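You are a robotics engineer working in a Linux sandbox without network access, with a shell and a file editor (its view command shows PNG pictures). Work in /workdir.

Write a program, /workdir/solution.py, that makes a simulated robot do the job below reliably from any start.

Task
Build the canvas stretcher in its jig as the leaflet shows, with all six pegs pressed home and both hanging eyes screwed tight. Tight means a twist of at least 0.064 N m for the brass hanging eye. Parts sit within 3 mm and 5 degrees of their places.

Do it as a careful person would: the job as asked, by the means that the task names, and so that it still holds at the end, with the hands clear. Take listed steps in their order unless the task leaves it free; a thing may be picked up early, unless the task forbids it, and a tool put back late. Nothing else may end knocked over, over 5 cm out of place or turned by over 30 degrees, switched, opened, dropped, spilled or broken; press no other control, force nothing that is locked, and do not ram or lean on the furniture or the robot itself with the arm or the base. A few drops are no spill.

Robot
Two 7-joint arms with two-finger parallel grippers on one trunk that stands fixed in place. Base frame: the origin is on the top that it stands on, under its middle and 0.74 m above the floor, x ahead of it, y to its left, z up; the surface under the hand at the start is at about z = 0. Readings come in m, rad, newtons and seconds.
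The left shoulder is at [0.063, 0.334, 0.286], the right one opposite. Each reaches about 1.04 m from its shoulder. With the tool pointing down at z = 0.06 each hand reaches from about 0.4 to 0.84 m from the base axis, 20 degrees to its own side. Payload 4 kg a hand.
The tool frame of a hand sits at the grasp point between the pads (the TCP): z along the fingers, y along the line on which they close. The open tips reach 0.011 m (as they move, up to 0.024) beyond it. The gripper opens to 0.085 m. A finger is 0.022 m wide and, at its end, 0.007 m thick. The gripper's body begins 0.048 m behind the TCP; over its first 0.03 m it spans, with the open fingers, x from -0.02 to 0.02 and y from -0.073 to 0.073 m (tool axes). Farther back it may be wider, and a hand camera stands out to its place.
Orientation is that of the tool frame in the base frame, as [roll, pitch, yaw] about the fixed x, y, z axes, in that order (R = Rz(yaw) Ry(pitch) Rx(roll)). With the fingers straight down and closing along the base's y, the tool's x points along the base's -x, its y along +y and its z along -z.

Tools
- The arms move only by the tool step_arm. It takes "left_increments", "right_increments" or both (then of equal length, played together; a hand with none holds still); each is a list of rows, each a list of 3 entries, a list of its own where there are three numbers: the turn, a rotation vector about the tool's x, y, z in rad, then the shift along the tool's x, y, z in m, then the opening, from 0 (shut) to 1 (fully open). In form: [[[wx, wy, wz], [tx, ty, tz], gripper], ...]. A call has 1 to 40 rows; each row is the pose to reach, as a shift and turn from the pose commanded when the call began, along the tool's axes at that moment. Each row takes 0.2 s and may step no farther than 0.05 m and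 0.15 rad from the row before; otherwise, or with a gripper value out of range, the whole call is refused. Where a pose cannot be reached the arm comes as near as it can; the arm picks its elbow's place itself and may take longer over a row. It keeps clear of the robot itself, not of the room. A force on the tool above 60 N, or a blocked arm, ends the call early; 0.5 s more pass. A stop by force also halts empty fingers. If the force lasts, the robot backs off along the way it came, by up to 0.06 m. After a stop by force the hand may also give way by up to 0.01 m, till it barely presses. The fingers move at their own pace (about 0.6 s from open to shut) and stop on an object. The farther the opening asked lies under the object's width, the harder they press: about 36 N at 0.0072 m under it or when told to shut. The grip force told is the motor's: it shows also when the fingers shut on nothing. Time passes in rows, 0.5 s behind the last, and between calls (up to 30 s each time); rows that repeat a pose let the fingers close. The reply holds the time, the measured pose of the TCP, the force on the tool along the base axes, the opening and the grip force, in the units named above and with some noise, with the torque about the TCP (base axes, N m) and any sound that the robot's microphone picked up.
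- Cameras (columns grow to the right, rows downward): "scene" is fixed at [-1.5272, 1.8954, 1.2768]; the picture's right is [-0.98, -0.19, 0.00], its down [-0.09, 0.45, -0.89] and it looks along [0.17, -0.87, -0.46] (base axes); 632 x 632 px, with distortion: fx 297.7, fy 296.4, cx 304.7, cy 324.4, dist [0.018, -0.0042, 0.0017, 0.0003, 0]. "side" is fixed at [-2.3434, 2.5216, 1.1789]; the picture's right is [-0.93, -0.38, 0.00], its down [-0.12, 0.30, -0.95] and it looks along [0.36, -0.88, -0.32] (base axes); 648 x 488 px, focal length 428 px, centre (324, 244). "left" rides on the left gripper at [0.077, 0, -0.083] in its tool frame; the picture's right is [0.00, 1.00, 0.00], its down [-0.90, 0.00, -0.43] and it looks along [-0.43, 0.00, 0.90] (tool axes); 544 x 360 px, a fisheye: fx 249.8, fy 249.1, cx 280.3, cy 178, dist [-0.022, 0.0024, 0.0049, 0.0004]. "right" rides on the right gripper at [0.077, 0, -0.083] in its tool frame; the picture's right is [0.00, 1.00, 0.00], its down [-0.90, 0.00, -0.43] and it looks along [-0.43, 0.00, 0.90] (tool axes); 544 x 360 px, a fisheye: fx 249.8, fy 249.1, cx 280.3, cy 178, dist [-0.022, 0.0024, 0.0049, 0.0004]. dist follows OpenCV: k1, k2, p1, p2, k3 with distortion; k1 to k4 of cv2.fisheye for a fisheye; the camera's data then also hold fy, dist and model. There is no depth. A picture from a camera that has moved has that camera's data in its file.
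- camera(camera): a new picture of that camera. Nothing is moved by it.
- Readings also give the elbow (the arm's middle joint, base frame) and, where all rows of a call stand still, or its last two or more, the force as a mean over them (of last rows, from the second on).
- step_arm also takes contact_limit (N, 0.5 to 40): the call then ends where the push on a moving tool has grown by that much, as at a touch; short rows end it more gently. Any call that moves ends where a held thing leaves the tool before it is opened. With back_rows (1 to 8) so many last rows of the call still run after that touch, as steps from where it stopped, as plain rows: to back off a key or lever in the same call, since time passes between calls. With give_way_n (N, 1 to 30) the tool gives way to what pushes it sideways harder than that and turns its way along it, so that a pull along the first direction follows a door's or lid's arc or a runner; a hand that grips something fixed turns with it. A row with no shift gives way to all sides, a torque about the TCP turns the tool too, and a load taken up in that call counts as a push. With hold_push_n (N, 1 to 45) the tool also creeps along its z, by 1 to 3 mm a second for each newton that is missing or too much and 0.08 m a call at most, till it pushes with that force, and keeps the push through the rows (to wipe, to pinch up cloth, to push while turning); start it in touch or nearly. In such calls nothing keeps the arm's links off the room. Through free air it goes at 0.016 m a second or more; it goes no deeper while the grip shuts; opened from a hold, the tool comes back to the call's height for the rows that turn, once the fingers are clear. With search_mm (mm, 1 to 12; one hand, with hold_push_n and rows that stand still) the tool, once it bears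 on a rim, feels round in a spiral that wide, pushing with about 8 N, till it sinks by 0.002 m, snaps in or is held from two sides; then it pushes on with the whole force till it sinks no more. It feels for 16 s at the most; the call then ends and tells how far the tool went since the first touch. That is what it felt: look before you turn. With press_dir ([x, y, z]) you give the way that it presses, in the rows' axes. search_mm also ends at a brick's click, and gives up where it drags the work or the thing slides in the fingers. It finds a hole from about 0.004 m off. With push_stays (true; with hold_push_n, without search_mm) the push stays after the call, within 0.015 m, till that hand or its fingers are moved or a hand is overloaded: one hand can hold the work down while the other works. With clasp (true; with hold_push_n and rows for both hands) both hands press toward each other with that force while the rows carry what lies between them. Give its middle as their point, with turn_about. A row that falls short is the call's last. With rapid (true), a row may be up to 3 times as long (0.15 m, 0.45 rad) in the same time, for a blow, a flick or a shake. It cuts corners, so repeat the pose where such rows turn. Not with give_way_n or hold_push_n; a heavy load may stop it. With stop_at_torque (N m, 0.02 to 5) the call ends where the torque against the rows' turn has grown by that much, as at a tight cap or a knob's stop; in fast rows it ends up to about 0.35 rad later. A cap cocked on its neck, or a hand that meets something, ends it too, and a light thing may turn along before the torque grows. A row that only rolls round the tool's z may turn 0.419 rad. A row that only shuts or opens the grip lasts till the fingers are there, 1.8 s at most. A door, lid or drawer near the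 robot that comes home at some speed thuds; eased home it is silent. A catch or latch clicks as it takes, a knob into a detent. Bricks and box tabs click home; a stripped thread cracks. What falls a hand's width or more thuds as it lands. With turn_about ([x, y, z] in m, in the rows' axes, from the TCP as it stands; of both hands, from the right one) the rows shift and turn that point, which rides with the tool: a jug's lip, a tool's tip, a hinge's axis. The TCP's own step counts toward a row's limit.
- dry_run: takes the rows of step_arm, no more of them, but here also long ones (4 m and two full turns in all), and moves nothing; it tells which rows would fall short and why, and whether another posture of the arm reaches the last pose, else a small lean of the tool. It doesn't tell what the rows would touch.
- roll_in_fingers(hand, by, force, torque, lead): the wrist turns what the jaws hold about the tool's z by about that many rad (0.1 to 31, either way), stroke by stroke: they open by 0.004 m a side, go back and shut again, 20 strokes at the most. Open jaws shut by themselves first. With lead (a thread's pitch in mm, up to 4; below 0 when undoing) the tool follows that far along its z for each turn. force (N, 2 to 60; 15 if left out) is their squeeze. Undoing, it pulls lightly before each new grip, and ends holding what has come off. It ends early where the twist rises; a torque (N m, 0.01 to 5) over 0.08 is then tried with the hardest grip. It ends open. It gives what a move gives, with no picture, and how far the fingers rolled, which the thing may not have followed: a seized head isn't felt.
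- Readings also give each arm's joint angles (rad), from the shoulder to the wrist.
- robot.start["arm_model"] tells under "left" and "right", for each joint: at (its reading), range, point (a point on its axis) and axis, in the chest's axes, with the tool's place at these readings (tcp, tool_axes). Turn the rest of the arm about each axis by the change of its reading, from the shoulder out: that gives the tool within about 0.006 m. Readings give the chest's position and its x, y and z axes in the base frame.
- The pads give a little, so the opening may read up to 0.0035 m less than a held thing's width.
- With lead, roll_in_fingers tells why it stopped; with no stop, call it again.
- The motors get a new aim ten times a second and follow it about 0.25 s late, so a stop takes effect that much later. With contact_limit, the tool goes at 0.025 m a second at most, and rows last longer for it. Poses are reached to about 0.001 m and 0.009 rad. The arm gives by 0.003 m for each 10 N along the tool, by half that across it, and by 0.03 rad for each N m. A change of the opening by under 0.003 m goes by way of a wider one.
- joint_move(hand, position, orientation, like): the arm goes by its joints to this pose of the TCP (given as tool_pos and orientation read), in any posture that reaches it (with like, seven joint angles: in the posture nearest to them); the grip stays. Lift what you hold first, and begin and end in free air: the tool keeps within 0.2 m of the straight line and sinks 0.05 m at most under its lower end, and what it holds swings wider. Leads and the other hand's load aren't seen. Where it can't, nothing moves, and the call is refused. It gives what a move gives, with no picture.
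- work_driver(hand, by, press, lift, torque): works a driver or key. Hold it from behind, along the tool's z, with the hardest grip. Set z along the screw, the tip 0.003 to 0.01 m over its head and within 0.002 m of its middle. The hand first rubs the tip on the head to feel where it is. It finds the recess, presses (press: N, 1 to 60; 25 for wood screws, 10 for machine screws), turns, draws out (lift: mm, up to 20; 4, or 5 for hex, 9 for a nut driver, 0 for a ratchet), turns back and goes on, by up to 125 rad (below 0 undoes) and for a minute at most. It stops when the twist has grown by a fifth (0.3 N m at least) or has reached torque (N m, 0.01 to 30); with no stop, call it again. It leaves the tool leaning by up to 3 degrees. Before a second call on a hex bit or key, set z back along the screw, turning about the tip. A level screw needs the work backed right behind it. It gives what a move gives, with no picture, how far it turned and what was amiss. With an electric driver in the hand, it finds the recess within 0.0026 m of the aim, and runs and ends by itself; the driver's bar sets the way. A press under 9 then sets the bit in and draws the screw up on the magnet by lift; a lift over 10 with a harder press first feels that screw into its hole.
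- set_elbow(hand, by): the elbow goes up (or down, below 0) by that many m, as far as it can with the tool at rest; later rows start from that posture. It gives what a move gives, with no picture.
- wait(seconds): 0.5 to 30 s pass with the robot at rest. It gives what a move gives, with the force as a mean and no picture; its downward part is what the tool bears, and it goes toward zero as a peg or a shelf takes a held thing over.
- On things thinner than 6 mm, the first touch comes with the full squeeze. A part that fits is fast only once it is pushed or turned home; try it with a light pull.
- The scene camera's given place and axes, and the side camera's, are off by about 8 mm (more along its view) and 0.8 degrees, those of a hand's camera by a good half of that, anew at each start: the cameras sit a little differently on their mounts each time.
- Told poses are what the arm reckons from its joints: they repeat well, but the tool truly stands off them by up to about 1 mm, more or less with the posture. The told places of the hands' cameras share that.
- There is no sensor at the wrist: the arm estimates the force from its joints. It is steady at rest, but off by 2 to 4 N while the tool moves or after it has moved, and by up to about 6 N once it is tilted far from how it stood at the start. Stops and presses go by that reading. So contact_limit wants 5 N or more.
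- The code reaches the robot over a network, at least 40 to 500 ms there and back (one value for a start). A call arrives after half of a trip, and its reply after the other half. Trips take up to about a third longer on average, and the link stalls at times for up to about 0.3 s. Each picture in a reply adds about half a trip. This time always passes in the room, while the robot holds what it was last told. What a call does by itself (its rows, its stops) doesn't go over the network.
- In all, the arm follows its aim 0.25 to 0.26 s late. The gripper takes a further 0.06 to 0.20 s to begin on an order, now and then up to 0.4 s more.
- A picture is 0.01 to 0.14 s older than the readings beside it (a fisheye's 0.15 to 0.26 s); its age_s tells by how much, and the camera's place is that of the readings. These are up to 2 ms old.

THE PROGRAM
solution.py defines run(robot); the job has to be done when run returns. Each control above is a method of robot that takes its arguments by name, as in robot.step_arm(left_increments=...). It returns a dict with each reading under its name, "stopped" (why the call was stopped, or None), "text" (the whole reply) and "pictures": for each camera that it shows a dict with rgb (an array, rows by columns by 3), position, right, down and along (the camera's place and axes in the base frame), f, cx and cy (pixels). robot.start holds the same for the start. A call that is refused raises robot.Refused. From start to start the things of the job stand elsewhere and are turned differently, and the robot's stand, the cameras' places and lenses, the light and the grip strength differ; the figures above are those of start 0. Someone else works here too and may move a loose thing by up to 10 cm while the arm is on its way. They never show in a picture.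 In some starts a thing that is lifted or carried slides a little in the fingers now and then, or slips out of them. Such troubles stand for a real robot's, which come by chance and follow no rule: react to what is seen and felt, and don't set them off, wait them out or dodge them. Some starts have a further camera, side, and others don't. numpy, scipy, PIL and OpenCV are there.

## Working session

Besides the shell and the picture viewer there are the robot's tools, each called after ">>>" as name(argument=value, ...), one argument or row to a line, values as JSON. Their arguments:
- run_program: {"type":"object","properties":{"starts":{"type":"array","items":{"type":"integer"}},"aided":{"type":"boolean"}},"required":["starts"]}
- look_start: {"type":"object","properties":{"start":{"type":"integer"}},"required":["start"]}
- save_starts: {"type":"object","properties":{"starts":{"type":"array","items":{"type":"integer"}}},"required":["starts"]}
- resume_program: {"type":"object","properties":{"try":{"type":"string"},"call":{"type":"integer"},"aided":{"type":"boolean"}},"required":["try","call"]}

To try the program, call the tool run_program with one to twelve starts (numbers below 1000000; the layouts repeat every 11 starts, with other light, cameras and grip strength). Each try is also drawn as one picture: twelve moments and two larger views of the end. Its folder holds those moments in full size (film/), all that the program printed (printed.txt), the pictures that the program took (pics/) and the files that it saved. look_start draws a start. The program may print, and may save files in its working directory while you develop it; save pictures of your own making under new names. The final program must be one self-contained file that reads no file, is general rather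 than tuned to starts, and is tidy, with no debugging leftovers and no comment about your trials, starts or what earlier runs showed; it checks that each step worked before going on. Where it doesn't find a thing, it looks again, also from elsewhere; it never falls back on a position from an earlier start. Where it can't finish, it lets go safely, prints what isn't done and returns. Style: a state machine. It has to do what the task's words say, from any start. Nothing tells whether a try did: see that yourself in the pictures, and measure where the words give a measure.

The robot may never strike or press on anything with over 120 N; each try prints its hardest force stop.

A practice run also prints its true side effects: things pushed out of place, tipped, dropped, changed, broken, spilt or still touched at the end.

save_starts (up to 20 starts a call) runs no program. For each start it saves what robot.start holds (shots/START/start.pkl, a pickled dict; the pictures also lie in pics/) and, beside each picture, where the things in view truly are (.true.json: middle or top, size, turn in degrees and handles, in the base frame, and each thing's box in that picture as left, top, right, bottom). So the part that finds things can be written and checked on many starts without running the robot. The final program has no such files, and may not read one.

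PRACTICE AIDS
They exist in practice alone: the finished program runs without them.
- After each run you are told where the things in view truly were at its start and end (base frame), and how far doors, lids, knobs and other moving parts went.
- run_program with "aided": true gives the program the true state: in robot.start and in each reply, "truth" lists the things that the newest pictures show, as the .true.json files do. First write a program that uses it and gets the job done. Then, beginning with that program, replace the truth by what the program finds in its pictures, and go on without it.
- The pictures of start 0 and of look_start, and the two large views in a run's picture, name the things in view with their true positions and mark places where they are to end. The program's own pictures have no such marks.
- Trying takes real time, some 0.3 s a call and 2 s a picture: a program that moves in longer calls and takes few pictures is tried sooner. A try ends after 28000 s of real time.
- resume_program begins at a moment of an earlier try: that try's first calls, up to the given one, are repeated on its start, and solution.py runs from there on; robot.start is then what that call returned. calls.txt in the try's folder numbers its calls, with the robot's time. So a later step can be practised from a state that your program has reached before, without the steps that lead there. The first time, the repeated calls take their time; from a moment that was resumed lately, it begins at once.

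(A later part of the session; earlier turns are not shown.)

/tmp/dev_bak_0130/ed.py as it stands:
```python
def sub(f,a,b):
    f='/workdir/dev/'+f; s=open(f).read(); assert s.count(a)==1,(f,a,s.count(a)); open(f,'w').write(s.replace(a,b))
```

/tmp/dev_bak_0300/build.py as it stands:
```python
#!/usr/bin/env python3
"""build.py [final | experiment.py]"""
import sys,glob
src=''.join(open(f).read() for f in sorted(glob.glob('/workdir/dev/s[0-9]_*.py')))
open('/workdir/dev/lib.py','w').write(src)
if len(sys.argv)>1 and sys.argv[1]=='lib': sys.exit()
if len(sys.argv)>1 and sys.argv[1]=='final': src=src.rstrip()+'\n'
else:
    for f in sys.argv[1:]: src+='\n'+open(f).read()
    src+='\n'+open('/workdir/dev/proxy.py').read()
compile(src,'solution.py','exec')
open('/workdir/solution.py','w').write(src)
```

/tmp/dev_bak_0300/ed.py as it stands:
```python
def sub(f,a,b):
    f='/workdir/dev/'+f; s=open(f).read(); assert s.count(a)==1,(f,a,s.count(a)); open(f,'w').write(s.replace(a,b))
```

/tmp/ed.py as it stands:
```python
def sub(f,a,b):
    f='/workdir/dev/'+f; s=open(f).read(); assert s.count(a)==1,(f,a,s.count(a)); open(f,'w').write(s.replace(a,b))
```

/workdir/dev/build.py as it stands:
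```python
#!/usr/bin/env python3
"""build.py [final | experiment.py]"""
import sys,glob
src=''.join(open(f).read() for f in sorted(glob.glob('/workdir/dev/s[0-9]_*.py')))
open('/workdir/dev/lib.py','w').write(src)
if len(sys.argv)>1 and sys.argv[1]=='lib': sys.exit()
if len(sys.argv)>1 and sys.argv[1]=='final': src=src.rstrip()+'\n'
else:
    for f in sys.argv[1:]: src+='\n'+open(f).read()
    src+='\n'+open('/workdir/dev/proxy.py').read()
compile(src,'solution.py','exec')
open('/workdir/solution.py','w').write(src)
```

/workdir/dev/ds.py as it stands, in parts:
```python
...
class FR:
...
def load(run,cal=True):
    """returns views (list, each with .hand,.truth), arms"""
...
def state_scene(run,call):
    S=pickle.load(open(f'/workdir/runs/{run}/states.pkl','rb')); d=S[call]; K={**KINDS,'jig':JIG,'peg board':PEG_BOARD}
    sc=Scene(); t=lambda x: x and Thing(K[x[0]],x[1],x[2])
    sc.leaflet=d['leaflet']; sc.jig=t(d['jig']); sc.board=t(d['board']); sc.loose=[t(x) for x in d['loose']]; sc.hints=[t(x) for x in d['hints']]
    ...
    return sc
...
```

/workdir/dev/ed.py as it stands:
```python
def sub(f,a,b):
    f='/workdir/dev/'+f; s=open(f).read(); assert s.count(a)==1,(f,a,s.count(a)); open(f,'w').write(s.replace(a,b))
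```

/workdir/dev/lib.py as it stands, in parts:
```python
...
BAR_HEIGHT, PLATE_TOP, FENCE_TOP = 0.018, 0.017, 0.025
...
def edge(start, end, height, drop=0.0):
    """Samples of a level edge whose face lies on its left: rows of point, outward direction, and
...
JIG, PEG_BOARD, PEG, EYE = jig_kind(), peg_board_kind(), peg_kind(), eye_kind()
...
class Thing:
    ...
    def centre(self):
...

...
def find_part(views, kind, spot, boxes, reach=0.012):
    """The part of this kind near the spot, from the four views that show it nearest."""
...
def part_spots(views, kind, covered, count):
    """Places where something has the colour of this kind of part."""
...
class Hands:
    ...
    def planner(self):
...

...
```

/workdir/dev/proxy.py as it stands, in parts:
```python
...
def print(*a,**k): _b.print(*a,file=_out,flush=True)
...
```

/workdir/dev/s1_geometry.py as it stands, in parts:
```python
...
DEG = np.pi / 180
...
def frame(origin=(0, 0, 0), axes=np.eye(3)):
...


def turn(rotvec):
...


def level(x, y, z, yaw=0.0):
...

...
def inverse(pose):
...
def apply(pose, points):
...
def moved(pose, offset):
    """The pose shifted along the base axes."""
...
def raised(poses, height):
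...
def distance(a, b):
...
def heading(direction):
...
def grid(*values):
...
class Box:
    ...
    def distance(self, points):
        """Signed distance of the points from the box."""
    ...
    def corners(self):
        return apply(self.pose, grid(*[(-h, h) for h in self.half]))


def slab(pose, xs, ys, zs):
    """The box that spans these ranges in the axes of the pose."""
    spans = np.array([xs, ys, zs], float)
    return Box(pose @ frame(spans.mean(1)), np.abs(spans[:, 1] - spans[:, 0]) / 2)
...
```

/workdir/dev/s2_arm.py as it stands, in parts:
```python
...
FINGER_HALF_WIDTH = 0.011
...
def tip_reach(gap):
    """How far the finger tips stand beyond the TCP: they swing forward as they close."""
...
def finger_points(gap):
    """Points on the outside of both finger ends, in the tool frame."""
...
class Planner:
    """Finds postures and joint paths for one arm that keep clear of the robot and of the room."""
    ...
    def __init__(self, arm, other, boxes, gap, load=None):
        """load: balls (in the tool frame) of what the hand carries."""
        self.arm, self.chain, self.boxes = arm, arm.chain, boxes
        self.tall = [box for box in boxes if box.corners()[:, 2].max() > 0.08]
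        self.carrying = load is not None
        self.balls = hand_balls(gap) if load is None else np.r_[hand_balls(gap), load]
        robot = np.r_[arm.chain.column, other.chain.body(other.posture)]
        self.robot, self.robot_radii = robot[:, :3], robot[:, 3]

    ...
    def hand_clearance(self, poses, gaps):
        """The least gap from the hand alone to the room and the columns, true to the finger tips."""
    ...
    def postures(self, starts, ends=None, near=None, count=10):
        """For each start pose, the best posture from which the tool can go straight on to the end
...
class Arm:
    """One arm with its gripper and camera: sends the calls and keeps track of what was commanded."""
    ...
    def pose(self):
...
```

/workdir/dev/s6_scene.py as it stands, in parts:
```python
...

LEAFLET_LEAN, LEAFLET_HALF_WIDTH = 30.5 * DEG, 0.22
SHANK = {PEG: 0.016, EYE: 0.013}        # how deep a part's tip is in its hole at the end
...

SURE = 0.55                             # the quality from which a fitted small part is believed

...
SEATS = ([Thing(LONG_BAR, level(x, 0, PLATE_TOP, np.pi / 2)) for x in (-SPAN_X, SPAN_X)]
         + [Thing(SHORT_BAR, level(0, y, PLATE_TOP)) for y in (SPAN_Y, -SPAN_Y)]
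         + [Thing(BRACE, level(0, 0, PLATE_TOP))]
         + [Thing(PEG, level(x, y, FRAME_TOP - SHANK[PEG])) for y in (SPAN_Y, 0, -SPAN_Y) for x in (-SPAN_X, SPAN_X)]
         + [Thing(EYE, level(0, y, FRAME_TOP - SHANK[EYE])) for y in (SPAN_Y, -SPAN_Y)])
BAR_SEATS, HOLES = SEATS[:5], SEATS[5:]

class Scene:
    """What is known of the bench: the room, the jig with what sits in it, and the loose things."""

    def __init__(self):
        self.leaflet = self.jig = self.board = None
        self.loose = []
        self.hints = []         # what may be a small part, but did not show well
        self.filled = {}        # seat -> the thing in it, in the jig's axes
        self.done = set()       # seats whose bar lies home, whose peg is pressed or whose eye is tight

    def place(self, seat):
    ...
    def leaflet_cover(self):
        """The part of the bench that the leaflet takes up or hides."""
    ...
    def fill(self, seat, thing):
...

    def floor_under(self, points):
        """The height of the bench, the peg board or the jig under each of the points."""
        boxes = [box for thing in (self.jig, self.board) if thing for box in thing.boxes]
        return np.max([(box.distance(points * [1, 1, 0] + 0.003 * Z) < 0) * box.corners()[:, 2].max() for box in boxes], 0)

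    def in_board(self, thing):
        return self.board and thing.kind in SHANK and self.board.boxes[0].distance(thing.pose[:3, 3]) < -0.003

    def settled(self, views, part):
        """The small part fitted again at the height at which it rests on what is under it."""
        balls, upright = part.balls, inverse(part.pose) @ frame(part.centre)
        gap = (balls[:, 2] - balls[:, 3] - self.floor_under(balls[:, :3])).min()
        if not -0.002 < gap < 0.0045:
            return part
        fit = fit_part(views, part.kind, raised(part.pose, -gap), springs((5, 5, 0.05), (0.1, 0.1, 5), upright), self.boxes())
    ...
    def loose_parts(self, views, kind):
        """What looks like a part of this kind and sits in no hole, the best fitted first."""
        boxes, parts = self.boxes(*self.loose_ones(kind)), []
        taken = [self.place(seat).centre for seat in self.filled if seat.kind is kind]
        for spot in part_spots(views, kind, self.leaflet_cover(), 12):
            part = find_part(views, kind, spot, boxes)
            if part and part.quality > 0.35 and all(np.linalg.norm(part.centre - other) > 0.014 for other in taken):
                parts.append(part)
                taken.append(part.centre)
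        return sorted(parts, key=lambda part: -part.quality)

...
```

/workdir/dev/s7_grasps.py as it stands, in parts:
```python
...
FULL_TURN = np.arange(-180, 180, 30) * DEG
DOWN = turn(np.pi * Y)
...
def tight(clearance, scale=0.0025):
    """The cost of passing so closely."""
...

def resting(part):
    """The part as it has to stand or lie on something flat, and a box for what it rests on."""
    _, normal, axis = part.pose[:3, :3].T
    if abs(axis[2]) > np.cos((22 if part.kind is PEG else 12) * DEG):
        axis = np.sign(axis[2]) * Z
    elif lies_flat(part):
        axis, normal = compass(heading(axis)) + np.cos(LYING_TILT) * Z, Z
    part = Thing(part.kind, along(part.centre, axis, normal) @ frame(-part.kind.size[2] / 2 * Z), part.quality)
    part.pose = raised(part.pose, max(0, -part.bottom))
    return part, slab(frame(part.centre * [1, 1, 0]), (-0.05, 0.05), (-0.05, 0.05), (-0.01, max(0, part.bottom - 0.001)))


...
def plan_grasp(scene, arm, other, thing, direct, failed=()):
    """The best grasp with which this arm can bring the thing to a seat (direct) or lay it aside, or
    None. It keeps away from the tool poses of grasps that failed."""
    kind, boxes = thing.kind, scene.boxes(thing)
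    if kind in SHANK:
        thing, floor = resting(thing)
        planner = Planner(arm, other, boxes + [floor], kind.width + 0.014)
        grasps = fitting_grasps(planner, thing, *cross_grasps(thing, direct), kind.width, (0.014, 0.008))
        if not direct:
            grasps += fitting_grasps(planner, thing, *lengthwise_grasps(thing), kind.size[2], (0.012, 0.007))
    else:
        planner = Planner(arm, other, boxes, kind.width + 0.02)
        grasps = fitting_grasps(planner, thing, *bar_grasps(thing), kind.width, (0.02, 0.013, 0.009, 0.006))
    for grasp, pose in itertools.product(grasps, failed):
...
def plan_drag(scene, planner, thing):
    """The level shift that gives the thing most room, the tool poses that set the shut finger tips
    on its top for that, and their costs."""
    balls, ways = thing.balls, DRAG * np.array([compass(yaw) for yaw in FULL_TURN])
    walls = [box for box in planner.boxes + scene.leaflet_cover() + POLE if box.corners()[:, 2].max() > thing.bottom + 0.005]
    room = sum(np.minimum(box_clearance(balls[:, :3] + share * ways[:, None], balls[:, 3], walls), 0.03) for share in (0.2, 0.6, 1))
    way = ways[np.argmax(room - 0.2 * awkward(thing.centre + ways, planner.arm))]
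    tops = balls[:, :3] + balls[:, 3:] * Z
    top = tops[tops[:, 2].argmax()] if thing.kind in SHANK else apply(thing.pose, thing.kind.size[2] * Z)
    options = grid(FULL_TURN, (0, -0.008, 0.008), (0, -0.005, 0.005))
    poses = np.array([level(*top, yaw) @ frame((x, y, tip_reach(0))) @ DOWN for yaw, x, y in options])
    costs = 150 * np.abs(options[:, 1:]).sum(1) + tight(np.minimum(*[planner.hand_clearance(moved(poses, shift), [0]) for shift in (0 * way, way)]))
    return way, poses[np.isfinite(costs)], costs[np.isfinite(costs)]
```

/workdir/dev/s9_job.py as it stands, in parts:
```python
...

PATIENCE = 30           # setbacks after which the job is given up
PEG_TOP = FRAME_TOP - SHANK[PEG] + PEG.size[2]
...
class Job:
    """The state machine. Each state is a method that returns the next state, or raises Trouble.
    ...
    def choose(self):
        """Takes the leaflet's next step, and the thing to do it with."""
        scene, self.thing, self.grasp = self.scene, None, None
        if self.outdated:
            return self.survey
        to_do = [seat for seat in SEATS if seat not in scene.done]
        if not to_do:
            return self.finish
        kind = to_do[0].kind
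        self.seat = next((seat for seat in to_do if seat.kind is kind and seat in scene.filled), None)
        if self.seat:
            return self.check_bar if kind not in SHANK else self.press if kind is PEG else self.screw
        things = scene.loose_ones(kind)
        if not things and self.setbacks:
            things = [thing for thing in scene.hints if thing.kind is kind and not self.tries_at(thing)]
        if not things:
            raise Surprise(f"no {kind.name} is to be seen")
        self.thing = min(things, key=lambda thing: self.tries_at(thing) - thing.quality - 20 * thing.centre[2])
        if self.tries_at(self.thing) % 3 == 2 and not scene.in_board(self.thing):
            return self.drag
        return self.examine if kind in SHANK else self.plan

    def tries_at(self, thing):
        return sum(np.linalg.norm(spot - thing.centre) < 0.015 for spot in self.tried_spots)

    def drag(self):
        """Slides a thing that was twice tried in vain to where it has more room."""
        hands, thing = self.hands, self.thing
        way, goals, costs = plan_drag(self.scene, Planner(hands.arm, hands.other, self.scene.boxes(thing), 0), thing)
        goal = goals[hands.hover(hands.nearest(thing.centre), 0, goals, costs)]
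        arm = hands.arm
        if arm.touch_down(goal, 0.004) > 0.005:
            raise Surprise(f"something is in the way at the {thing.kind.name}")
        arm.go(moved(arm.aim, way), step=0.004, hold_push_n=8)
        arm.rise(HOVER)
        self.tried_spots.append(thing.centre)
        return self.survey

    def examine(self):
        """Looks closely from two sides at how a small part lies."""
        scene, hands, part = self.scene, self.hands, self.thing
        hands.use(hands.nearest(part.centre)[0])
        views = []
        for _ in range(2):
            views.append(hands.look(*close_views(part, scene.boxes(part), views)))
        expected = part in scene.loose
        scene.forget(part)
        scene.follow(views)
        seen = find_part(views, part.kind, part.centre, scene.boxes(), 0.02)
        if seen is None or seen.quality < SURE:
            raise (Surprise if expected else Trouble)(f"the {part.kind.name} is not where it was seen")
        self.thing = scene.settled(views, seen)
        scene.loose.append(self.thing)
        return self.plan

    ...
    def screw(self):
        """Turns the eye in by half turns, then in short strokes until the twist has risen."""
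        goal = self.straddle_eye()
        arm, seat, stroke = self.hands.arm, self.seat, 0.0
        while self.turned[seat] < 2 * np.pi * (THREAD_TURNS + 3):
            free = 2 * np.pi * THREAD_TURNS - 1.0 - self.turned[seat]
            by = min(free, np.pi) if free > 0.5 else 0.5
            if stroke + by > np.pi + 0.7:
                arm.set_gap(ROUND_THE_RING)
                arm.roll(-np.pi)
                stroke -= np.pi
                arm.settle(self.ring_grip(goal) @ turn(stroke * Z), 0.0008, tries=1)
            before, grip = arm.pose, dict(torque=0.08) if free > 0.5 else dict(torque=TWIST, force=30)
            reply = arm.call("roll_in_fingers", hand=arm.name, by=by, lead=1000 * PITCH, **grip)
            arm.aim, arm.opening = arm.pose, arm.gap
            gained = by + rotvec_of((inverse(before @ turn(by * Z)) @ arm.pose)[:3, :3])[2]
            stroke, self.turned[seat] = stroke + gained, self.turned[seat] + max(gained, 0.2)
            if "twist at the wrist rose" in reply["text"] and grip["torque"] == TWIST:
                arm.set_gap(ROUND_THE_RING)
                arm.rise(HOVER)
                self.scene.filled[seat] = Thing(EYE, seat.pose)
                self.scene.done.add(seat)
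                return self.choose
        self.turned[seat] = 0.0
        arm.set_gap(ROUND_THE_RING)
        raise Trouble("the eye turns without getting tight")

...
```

```bash
cd /workdir; rm -rf /tmp/dev_bak_0930; cp -r dev /tmp/dev_bak_0930; dev/py - <<'E'
from ed import sub
sub('s6_scene.py','''SURE = 0.55                             #''','''SURE = 0.62                             #''')
sub('s6_scene.py','''    def floor_under(self, points):
        """The height of the bench, the peg board or the jig under each of the points."""
        boxes = [box for thing in (self.jig, self.board) if thing for box in thing.boxes]
        return np.max([(box.distance(points * [1, 1, 0] + 0.003 * Z) < 0) * box.corners()[:, 2].max() for box in boxes], 0)

    def in_board(self, thing):
        return self.board and thing.kind in SHANK and self.board.boxes[0].distance(thing.pose[:3, 3]) < -0.003

    def settled(self, views, part):
        """The small part fitted again at the height at which it rests on what is under it."""
        balls, upright = part.balls, inverse(part.pose) @ frame(part.centre)
        gap = (balls[:, 2] - balls[:, 3] - self.floor_under(balls[:, :3])).min()
        if not -0.002 < gap < 0.0045:
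''','''    def solids(self):
        """The boxes of all but the small parts."""
        return self.boxes(*HOLES, *(thing for thing in self.loose if thing.kind in SHANK))

    def gap_under(self, part):
        """How far the small part is above the bench, or whatever else is under it."""
        balls, floors = part.balls, 0
        for box in self.solids():
            over = box.distance(balls[:, :3] * [1, 1, 0] + (box.top - 0.001) * Z) < 0
            floors = np.maximum(floors, box.top * (over & (balls[:, 2] > box.top - 0.003)))
        return (balls[:, 2] - balls[:, 3] - floors).min()

    def in_board(self, thing):
        return self.board and thing.kind in SHANK and self.board.boxes[0].distance(thing.pose[:3, 3]) < -0.003

    def on_jig(self, thing):
        return self.jig.boxes[0].distance(thing.centre * [1, 1, 0]) < 0.001

    def may_be_loose(self, part):
        """Whether a fitted small part is neither sunk into a solid nor one that sits in the frame."""
        head = part.balls[part.kind.balls[:, 2] > SHANK[PEG], :3]
        sunk = np.any([box.distance(head) < 0 for box in self.solids()], 0).mean() > 0.3
        seated = [self.place(seat) for seat in self.filled if seat.kind is part.kind]
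        return not sunk and all(apart(part, other) for other in seated)

    def settled(self, views, part):
        """The small part fitted again at the height at which it rests on what is under it."""
        gap, upright = self.gap_under(part), inverse(part.pose) @ frame(part.centre)
        if not -0.002 < gap < 0.0045:
''')
sub('s6_scene.py','''        taken = [self.place(seat).centre for seat in self.filled if seat.kind is kind]
        for spot in part_spots(views, kind, self.leaflet_cover(), 12):
            part = find_part(views, kind, spot, boxes)
            if part and part.quality > 0.35 and all(np.linalg.norm(part.centre - other) > 0.014 for other in taken):
                parts.append(part)
                taken.append(part.centre)
''','''        for spot in part_spots(views, kind, self.leaflet_cover(), 12):
            part = find_part(views, kind, spot, boxes)
            if part and part.quality > 0.35 and self.may_be_loose(part) and all(apart(part, other) for other in parts):
                parts.append(part)
''')
sub('s6_scene.py','''class Scene:
''','''def apart(part, other):
    return np.linalg.norm(part.centre - other.centre) > 0.014


class Scene:
''')
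sub('s1_geometry.py','''        return apply(self.pose, grid(*[(-h, h) for h in self.half]))
''','''        return apply(self.pose, grid(*[(-h, h) for h in self.half]))

    @property
    def top(self):
        return self.pose[2, 3] + np.abs(self.pose[2, :3]) @ self.half
''')
sub('s2_arm.py','if box.corners()[:, 2].max() > 0.08]','if box.top > 0.08]')
sub('s7_grasps.py','if box.corners()[:, 2].max() > thing.bottom + 0.005]','if box.top > thing.bottom + 0.005]')
sub('s7_grasps.py','''def resting(part):''','''def resting(scene, part):''')
sub('s7_grasps.py','''    part.pose = raised(part.pose, max(0, -part.bottom))
''','''    sunk = 0 if scene.in_board(part) else np.clip(-scene.gap_under(part), 0, 0.004)
    part.pose = raised(part.pose, max(sunk, -part.bottom))
''')
sub('s7_grasps.py','resting(thing)','resting(scene, thing)')
sub('s7_grasps.py','''    options = grid(FULL_TURN, (0, -0.008, 0.008), (0, -0.005, 0.005))
    poses = np.array([level(*top, yaw) @ frame((x, y, tip_reach(0))) @ DOWN for yaw, x, y in options])
    costs = 150 * np.abs(options[:, 1:]).sum(1) + tight(np.minimum(*[planner.hand_clearance(moved(poses, shift), [0]) for shift in (0 * way, way)]))
    return way, poses[np.isfinite(costs)], costs[np.isfinite(costs)]''','''    # Upright finger tips touch with their ends, leaning ones with their lower edge.
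    stances = [(0, x) for x in (0, -0.008, 0.008)] + [(lean * DEG, np.copysign(FINGER_HALF_WIDTH, -lean)) for lean in (-45, -25, 25, 45)]
    options = np.array([(yaw, lean, x, y) for yaw in FULL_TURN for lean, x in stances for y in (0, -0.005, 0.005)])
    poses = np.array([level(*top, yaw) @ turn(lean * Y) @ frame((x, y, tip_reach(0))) @ DOWN for yaw, lean, x, y in options])
    room = np.min([planner.hand_clearance(moved(poses, shift), [0]) for shift in (0 * way, way)], 0)
    costs = np.abs(options[:, 1:]) @ [2, 150, 150] + tight(room)
    return way, poses[np.isfinite(costs)], costs[np.isfinite(costs)]''')
sub('s9_job.py','PATIENCE = 30 ','PATIENCE = 20 ')
sub('s9_job.py','''        self.thing = min(things, key=lambda thing: self.tries_at(thing) - thing.quality - 20 * thing.centre[2])
''','''        self.thing = min(things, key=self.later)
''')
sub('s9_job.py','''    def tries_at(self, thing):
''','''    def later(self, thing):
        """Things go first that lie on the jig or on others, that showed well and were seldom tried in vain."""
        return self.tries_at(thing) - 3 * self.scene.on_jig(thing) - 20 * thing.centre[2] - thing.quality

    def tries_at(self, thing):
''')
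sub('s9_job.py','''step=0.004, hold_push_n=8)''','''step=0.004, hold_push_n=8, press_dir=(-goal[2, :3]).tolist())''')
sub('s9_job.py','''if seen is None or seen.quality < SURE:''','''if seen is None or seen.quality < SURE or not scene.may_be_loose(seen):''')
sub('s9_job.py','max(gained, 0.2)','max(gained, 0.5)')
sub('s9_job.py','''self.scene.filled[seat] = Thing(EYE, seat.pose)
''','''self.scene.fill(seat, Thing(EYE, level(*self.scene.place(seat).pose[:3, 3], heading(arm.pose[:3, 0]))))
''')
E
cat > /tmp/a49.py <<'E'
from ds import *
sc=state_scene('025_start49',1045)
st,rd=pickle.load(open('/tmp/arms49.pkl','rb')); arms={h:Arm(FR(st),h,rd) for h in('left','right')}
peg=sc.loose[0]
pl=Planner(arms['right'],arms['left'],sc.boxes(peg),0)
way,poses,costs=plan_drag(sc,pl,peg); print(way,len(poses))
q,e=pl.postures(raised(poses,0.04),poses,count=6); i=np.argmin(e+costs); print(np.isfinite(e).sum(),costs[i],e[i],poses[i].round(3))
print('lowest tip',apply(poses[i],finger_points(0))[:,2].min(), apply(poses[i],finger_points(0))[apply(poses[i],finger_points(0))[:,2].argmin()], peg.centre)
sc=state_scene('025_start46',819); e=min(sc.loose,key=lambda t:abs(t.centre[1]-0.06)); print(e.centre,sc.gap_under(e),sc.on_jig(e),sc.may_be_loose(e))
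for d in (True,False):
    g=plan_grasp(sc,arms['left'],arms['right'],e,d); print(d,g and (g.cost,g.pose.round(3),g.seat and SEATS.index(g.seat)))
E
dev/py /tmp/a49.py
```

```text
[ 2.4492936e-18 -4.0000000e-02  0.0000000e+00] 0Traceback (most recent call last):
  File "/tmp/a49.py", line 7, in <module>
    q,e=pl.postures(raised(poses,0.04),poses,count=6); i=np.argmin(e+costs); print(np.isfinite(e).sum(),costs[i],e[i],poses[i].round(3))
                                                         ~~~~~~~~~^^^^^^^^^
    return _wrapfunc(a, 'argmin', axis=axis, out=out, **kwds)
    return bound(*args, **kwds)
ValueError: attempt to get argmin of an empty sequence
```

```bash
cd /workdir; cat > /tmp/a49b.py <<'E'
from ds import *
sc=state_scene('025_start49',1045)
st,rd=pickle.load(open('/tmp/arms49.pkl','rb')); arms={h:Arm(FR(st),h,rd) for h in('left','right')}
peg=sc.loose[0]
pl=Planner(arms['right'],arms['left'],sc.boxes(peg),0)
b=peg.balls; tops=b[:,:3]+b[:,3:]*Z; top=tops[tops[:,2].argmax()]; print(top)
for lean in (-60,-45,-25,0,25,45,60):
    x=np.copysign(0.011,-lean) if lean else 0
    P=np.array([level(*top,yaw)@turn(lean*DEG*Y)@frame((x,0,tip_reach(0)))@DOWN for yaw in FULL_TURN])
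    print(lean,(pl.hand_clearance(P,[0])*1e3).round(), (apply(P[0],finger_points(0))[:,2].min()-top[2]).round(4))
E
dev/py /tmp/a49b.py
```

```text
[ 0.53872459 -0.33219139  0.03031487]
-60 [ -7. -20. -18. -22. -14. -10.  -5.  -4.  -6.  -4.  -6.  -4.] 0.0
-45 [ -7. -17. -14. -17. -13.  -9.  -5.  -7. -10.  -8. -10.  -6.] -0.0
-25 [ -7.  -9.  -5.  -7.  -8.  -7.  -6. -10. -14. -13. -12.  -7.] -0.0
0 [ -7. -10.  -8.  -4.  -9.  -9.  -7. -10.  -8.  -4.  -9.  -9.] 0.0
25 [ -6. -10. -14. -13. -12.  -7.  -7.  -9.  -5.  -7.  -8.  -7.] 0.0
45 [ -5.  -7. -10.  -8. -10.  -6.  -7. -17. -14. -17. -13.  -9.] -0.0
60 [ -5.  -4.  -6.  -4.  -6.  -4.  -7. -20. -18. -22. -14. -10.] 0.0
```

```bash
cd /workdir; cat > /tmp/lf.py <<'E'
from ds import *
import json
for r in sorted(glob.glob('/workdir/runs/02[0-5]_*')):
    run=os.path.basename(r)
    if not os.path.exists(r+'/states.pkl') or os.path.getsize(r+'/log.pkl')>150e6: continue
    S=pickle.load(open(r+'/states.pkl','rb')); k=min(S); lf=S[k]['leaflet']
    L=pickle.load(open(r+'/log.pkl','rb')); t=None
    for n,kk,rr in L[:k+1]:
        for u in rr.get('truth') or []:
            if 'leaflet' in u['name']: t=u
    if t and lf is not None: print(run,(lf[:2,3]*1e3).round(),np.degrees(heading(lf[:3,0])).round(),'dy',round(1e3*(lf[1,3]-t['centre'][1])),'dx',round(1e3*(lf[0,3]-t['centre'][0])),t.get('size'),t.get('yaw'))
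E
dev/py /tmp/lf.py
```

```text
020_start25 [546. -63.] 0.0 dy -3 dx -97 [0.42, 0.193, 0.265] -90.0
020_start28 [555. -87.] 0.0 dy 0 dx -95 [0.42, 0.193, 0.265] -90.0
020_start30 [ 501. -111.] 2.0 dy -3 dx -97 [0.42, 0.193, 0.265] -89.0
020_start31 [555. -36.] -2.0 dy 2 dx -94 [0.42, 0.193, 0.265] -91.0
021_start34 [552. -30.] -2.0 dy 2 dx -96 [0.42, 0.193, 0.265] -91.0
021_start35 [552. -66.] -2.0 dy 3 dx -96 [0.42, 0.193, 0.265] -91.0
021_start36 [546. -63.] 0.0 dy -3 dx -97 [0.42, 0.193, 0.265] -90.0
021_start38 [ 498. -105.] 0.0 dy -1 dx -97 [0.42, 0.193, 0.265] -90.0
022_start33 [498. -60.] 0.0 dy 0 dx -95 [0.42, 0.193, 0.265] -90.0
022_start37 [549. -90.] 0.0 dy 0 dx -96 [0.42, 0.193, 0.265] -90.0
022_start39 [555. -87.] 0.0 dy 0 dx -95 [0.42, 0.193, 0.265] -90.0
022_start40 [549. -60.] 0.0 dy 0 dx -94 [0.42, 0.193, 0.265] -90.0
022_start42 [555. -39.] 0.0 dy -2 dx -94 [0.42, 0.193, 0.265] -91.0
023_start30 [ 501. -111.] 2.0 dy -3 dx -97 [0.42, 0.193, 0.265] -89.0Traceback (most recent call last):
  File "/tmp/lf.py", line 5, in <module>
    if not os.path.exists(r+'/states.pkl') or os.path.getsize(r+'/log.pkl')>150e6: continue
                                              ~~~~~~~~~~~~~~~^^^^^^^^^^^^^^
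  File "<frozen genericpath>", line 86, in getsize
FileNotFoundError: [Errno 2] No such file or directory: '/workdir/runs/023_start35/log.pkl'
```

```bash
cd /workdir; dev/py - <<'E'
from ed import sub
sub('s6_scene.py','30.5 * DEG, 0.22','30.5 * DEG, 0.214')
E
dev/py /tmp/a49b.py; sed -i 's/^q,e=pl.postures/if not len(poses): poses=np.array([DOWN]);costs=np.zeros(1)\nq,e=pl.postures/' /tmp/a49.py; echo "
sc=state_scene('025_start49',1045); g=plan_grasp(sc,arms['right'],arms['left'],sc.loose[0],False); print(g and (g.cost,g.pose.round(3)))" >> /tmp/a49.py; dev/py /tmp/a49.py
```

```text
[ 0.53872459 -0.33219139  0.03031487]
-60 [ -1. -14. -13. -16. -11.  -4.  -1.   2.   0.   2.  -3. -13.] 0.0
-45 [ -1. -11.  -8. -11.  -8.  -4.   0.  -1.  -4.  -2.  -4.  -1.] -0.0
-25 [-1. -6. -2. -1. -6. -3. -1. -4. -8. -7. -8. -3.] -0.0
0 [ -1.  -4.  -3. -10.  -3.  -4.  -1.  -4.  -3. -10.  -3.  -4.] 0.0
25 [-1. -4. -8. -7. -8. -3. -1. -6. -2. -1. -6. -3.] 0.0
45 [  0.  -1.  -4.  -2.  -4.  -1.  -1. -11.  -8. -11.  -8.  -4.] -0.0
60 [  1.   2.   0.   2.  -3. -13.  -1. -14. -13. -16. -11.  -4.] 0.0
[ 2.4492936e-18 -4.0000000e-02  0.0000000e+00] 6
4 2.124342477907758 0.9539157580238438 [[-0.5   -0.866  0.     0.535]
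 [-0.866  0.5    0.    -0.339]
 [-0.     0.    -1.     0.054]
 [ 0.     0.     0.     1.   ]]
lowest tip 0.030314865699405252 [ 0.54022459 -0.32959332  0.03031487] [ 0.54042058 -0.3321286   0.01604995]
[0.35716539 0.06147558 0.03628514] -0.0018924240432451334 False True
True (np.float64(3.1273697034677097), array([[-0.194,  0.981,  0.   ,  0.356],
       [ 0.981,  0.194,  0.   ,  0.066],
       [ 0.   ,  0.   , -1.   ,  0.059],
       [ 0.   ,  0.   ,  0.   ,  1.   ]]), 11)
False (np.float64(4.3149858492796085), array([[-0.194,  0.981,  0.   ,  0.355],
       [ 0.981,  0.194,  0.   ,  0.072],
       [ 0.   ,  0.   , -1.   ,  0.059],
       [ 0.   ,  0.   ,  0.   ,  1.   ]]), None)
None
```

```bash
cd /workdir; dev/py - <<'E'
from ed import sub
sub('s7_grasps.py','''    # Upright finger tips touch with their ends, leaning ones with their lower edge.
    stances = [(0, x) for x in (0, -0.008, 0.008)] + [(lean * DEG, np.copysign(FINGER_HALF_WIDTH, -lean)) for lean in (-45, -25, 25, 45)]
    options = np.array([(yaw, lean, x, y) for yaw in FULL_TURN for lean, x in stances for y in (0, -0.005, 0.005)])
    poses = np.array([level(*top, yaw) @ turn(lean * Y) @ frame((x, y, tip_reach(0))) @ DOWN for yaw, lean, x, y in options])
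    room = np.min([planner.hand_clearance(moved(poses, shift), [0]) for shift in (0 * way, way)], 0)
    costs = np.abs(options[:, 1:]) @ [2, 150, 150] + tight(room)
''','''    options = grid(FULL_TURN, (0, -0.008, 0.008), (0, -0.005, 0.005))
    poses = np.array([level(*top, yaw) @ frame((x, y, tip_reach(0))) @ DOWN for yaw, x, y in options])
    room = np.min([planner.hand_clearance(moved(poses, shift), [0]) for shift in (0 * way, way)], 0)
    costs = 150 * np.abs(options[:, 1:]).sum(1) + tight(room)
''')
sub('s9_job.py',''', press_dir=(-goal[2, :3]).tolist())''',''')''')
sub('s6_scene.py','''distance(thing.centre * [1, 1, 0]) < 0.001''','''distance(thing.centre * [1, 1, 0] + PLATE_TOP / 2 * Z) < 0''')
E
dev/py /tmp/a49.py | grep -v '^ ' | cut -c1-100
cat > dev/cap.py <<'E'
# ---- development: ends a try that loops
_note=Job.note
def _note2(self,t):
    _note(self,t)
    if self.hands.arm.readings['time_s']>2600: self.setbacks=99
Job.note=_note2
E
python3 dev/build.py dev/probe.py dev/cap.py
```

```text
[ 2.4492936e-18 -4.0000000e-02  0.0000000e+00] 2
2 2.124342477907758 0.9539157916671672 [[-0.5   -0.866  0.     0.535]
lowest tip 0.030314865699405252 [ 0.54022459 -0.32959332  0.03031487] [ 0.54042058 -0.3321286   0.01
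[0.35716539 0.06147558 0.03628514] -0.0018924240432451334 True True
True (np.float64(3.1273697034677097), array([[-0.194,  0.981,  0.   ,  0.356],
False (np.float64(4.3149858492796085), array([[-0.194,  0.981,  0.   ,  0.355],
None
```

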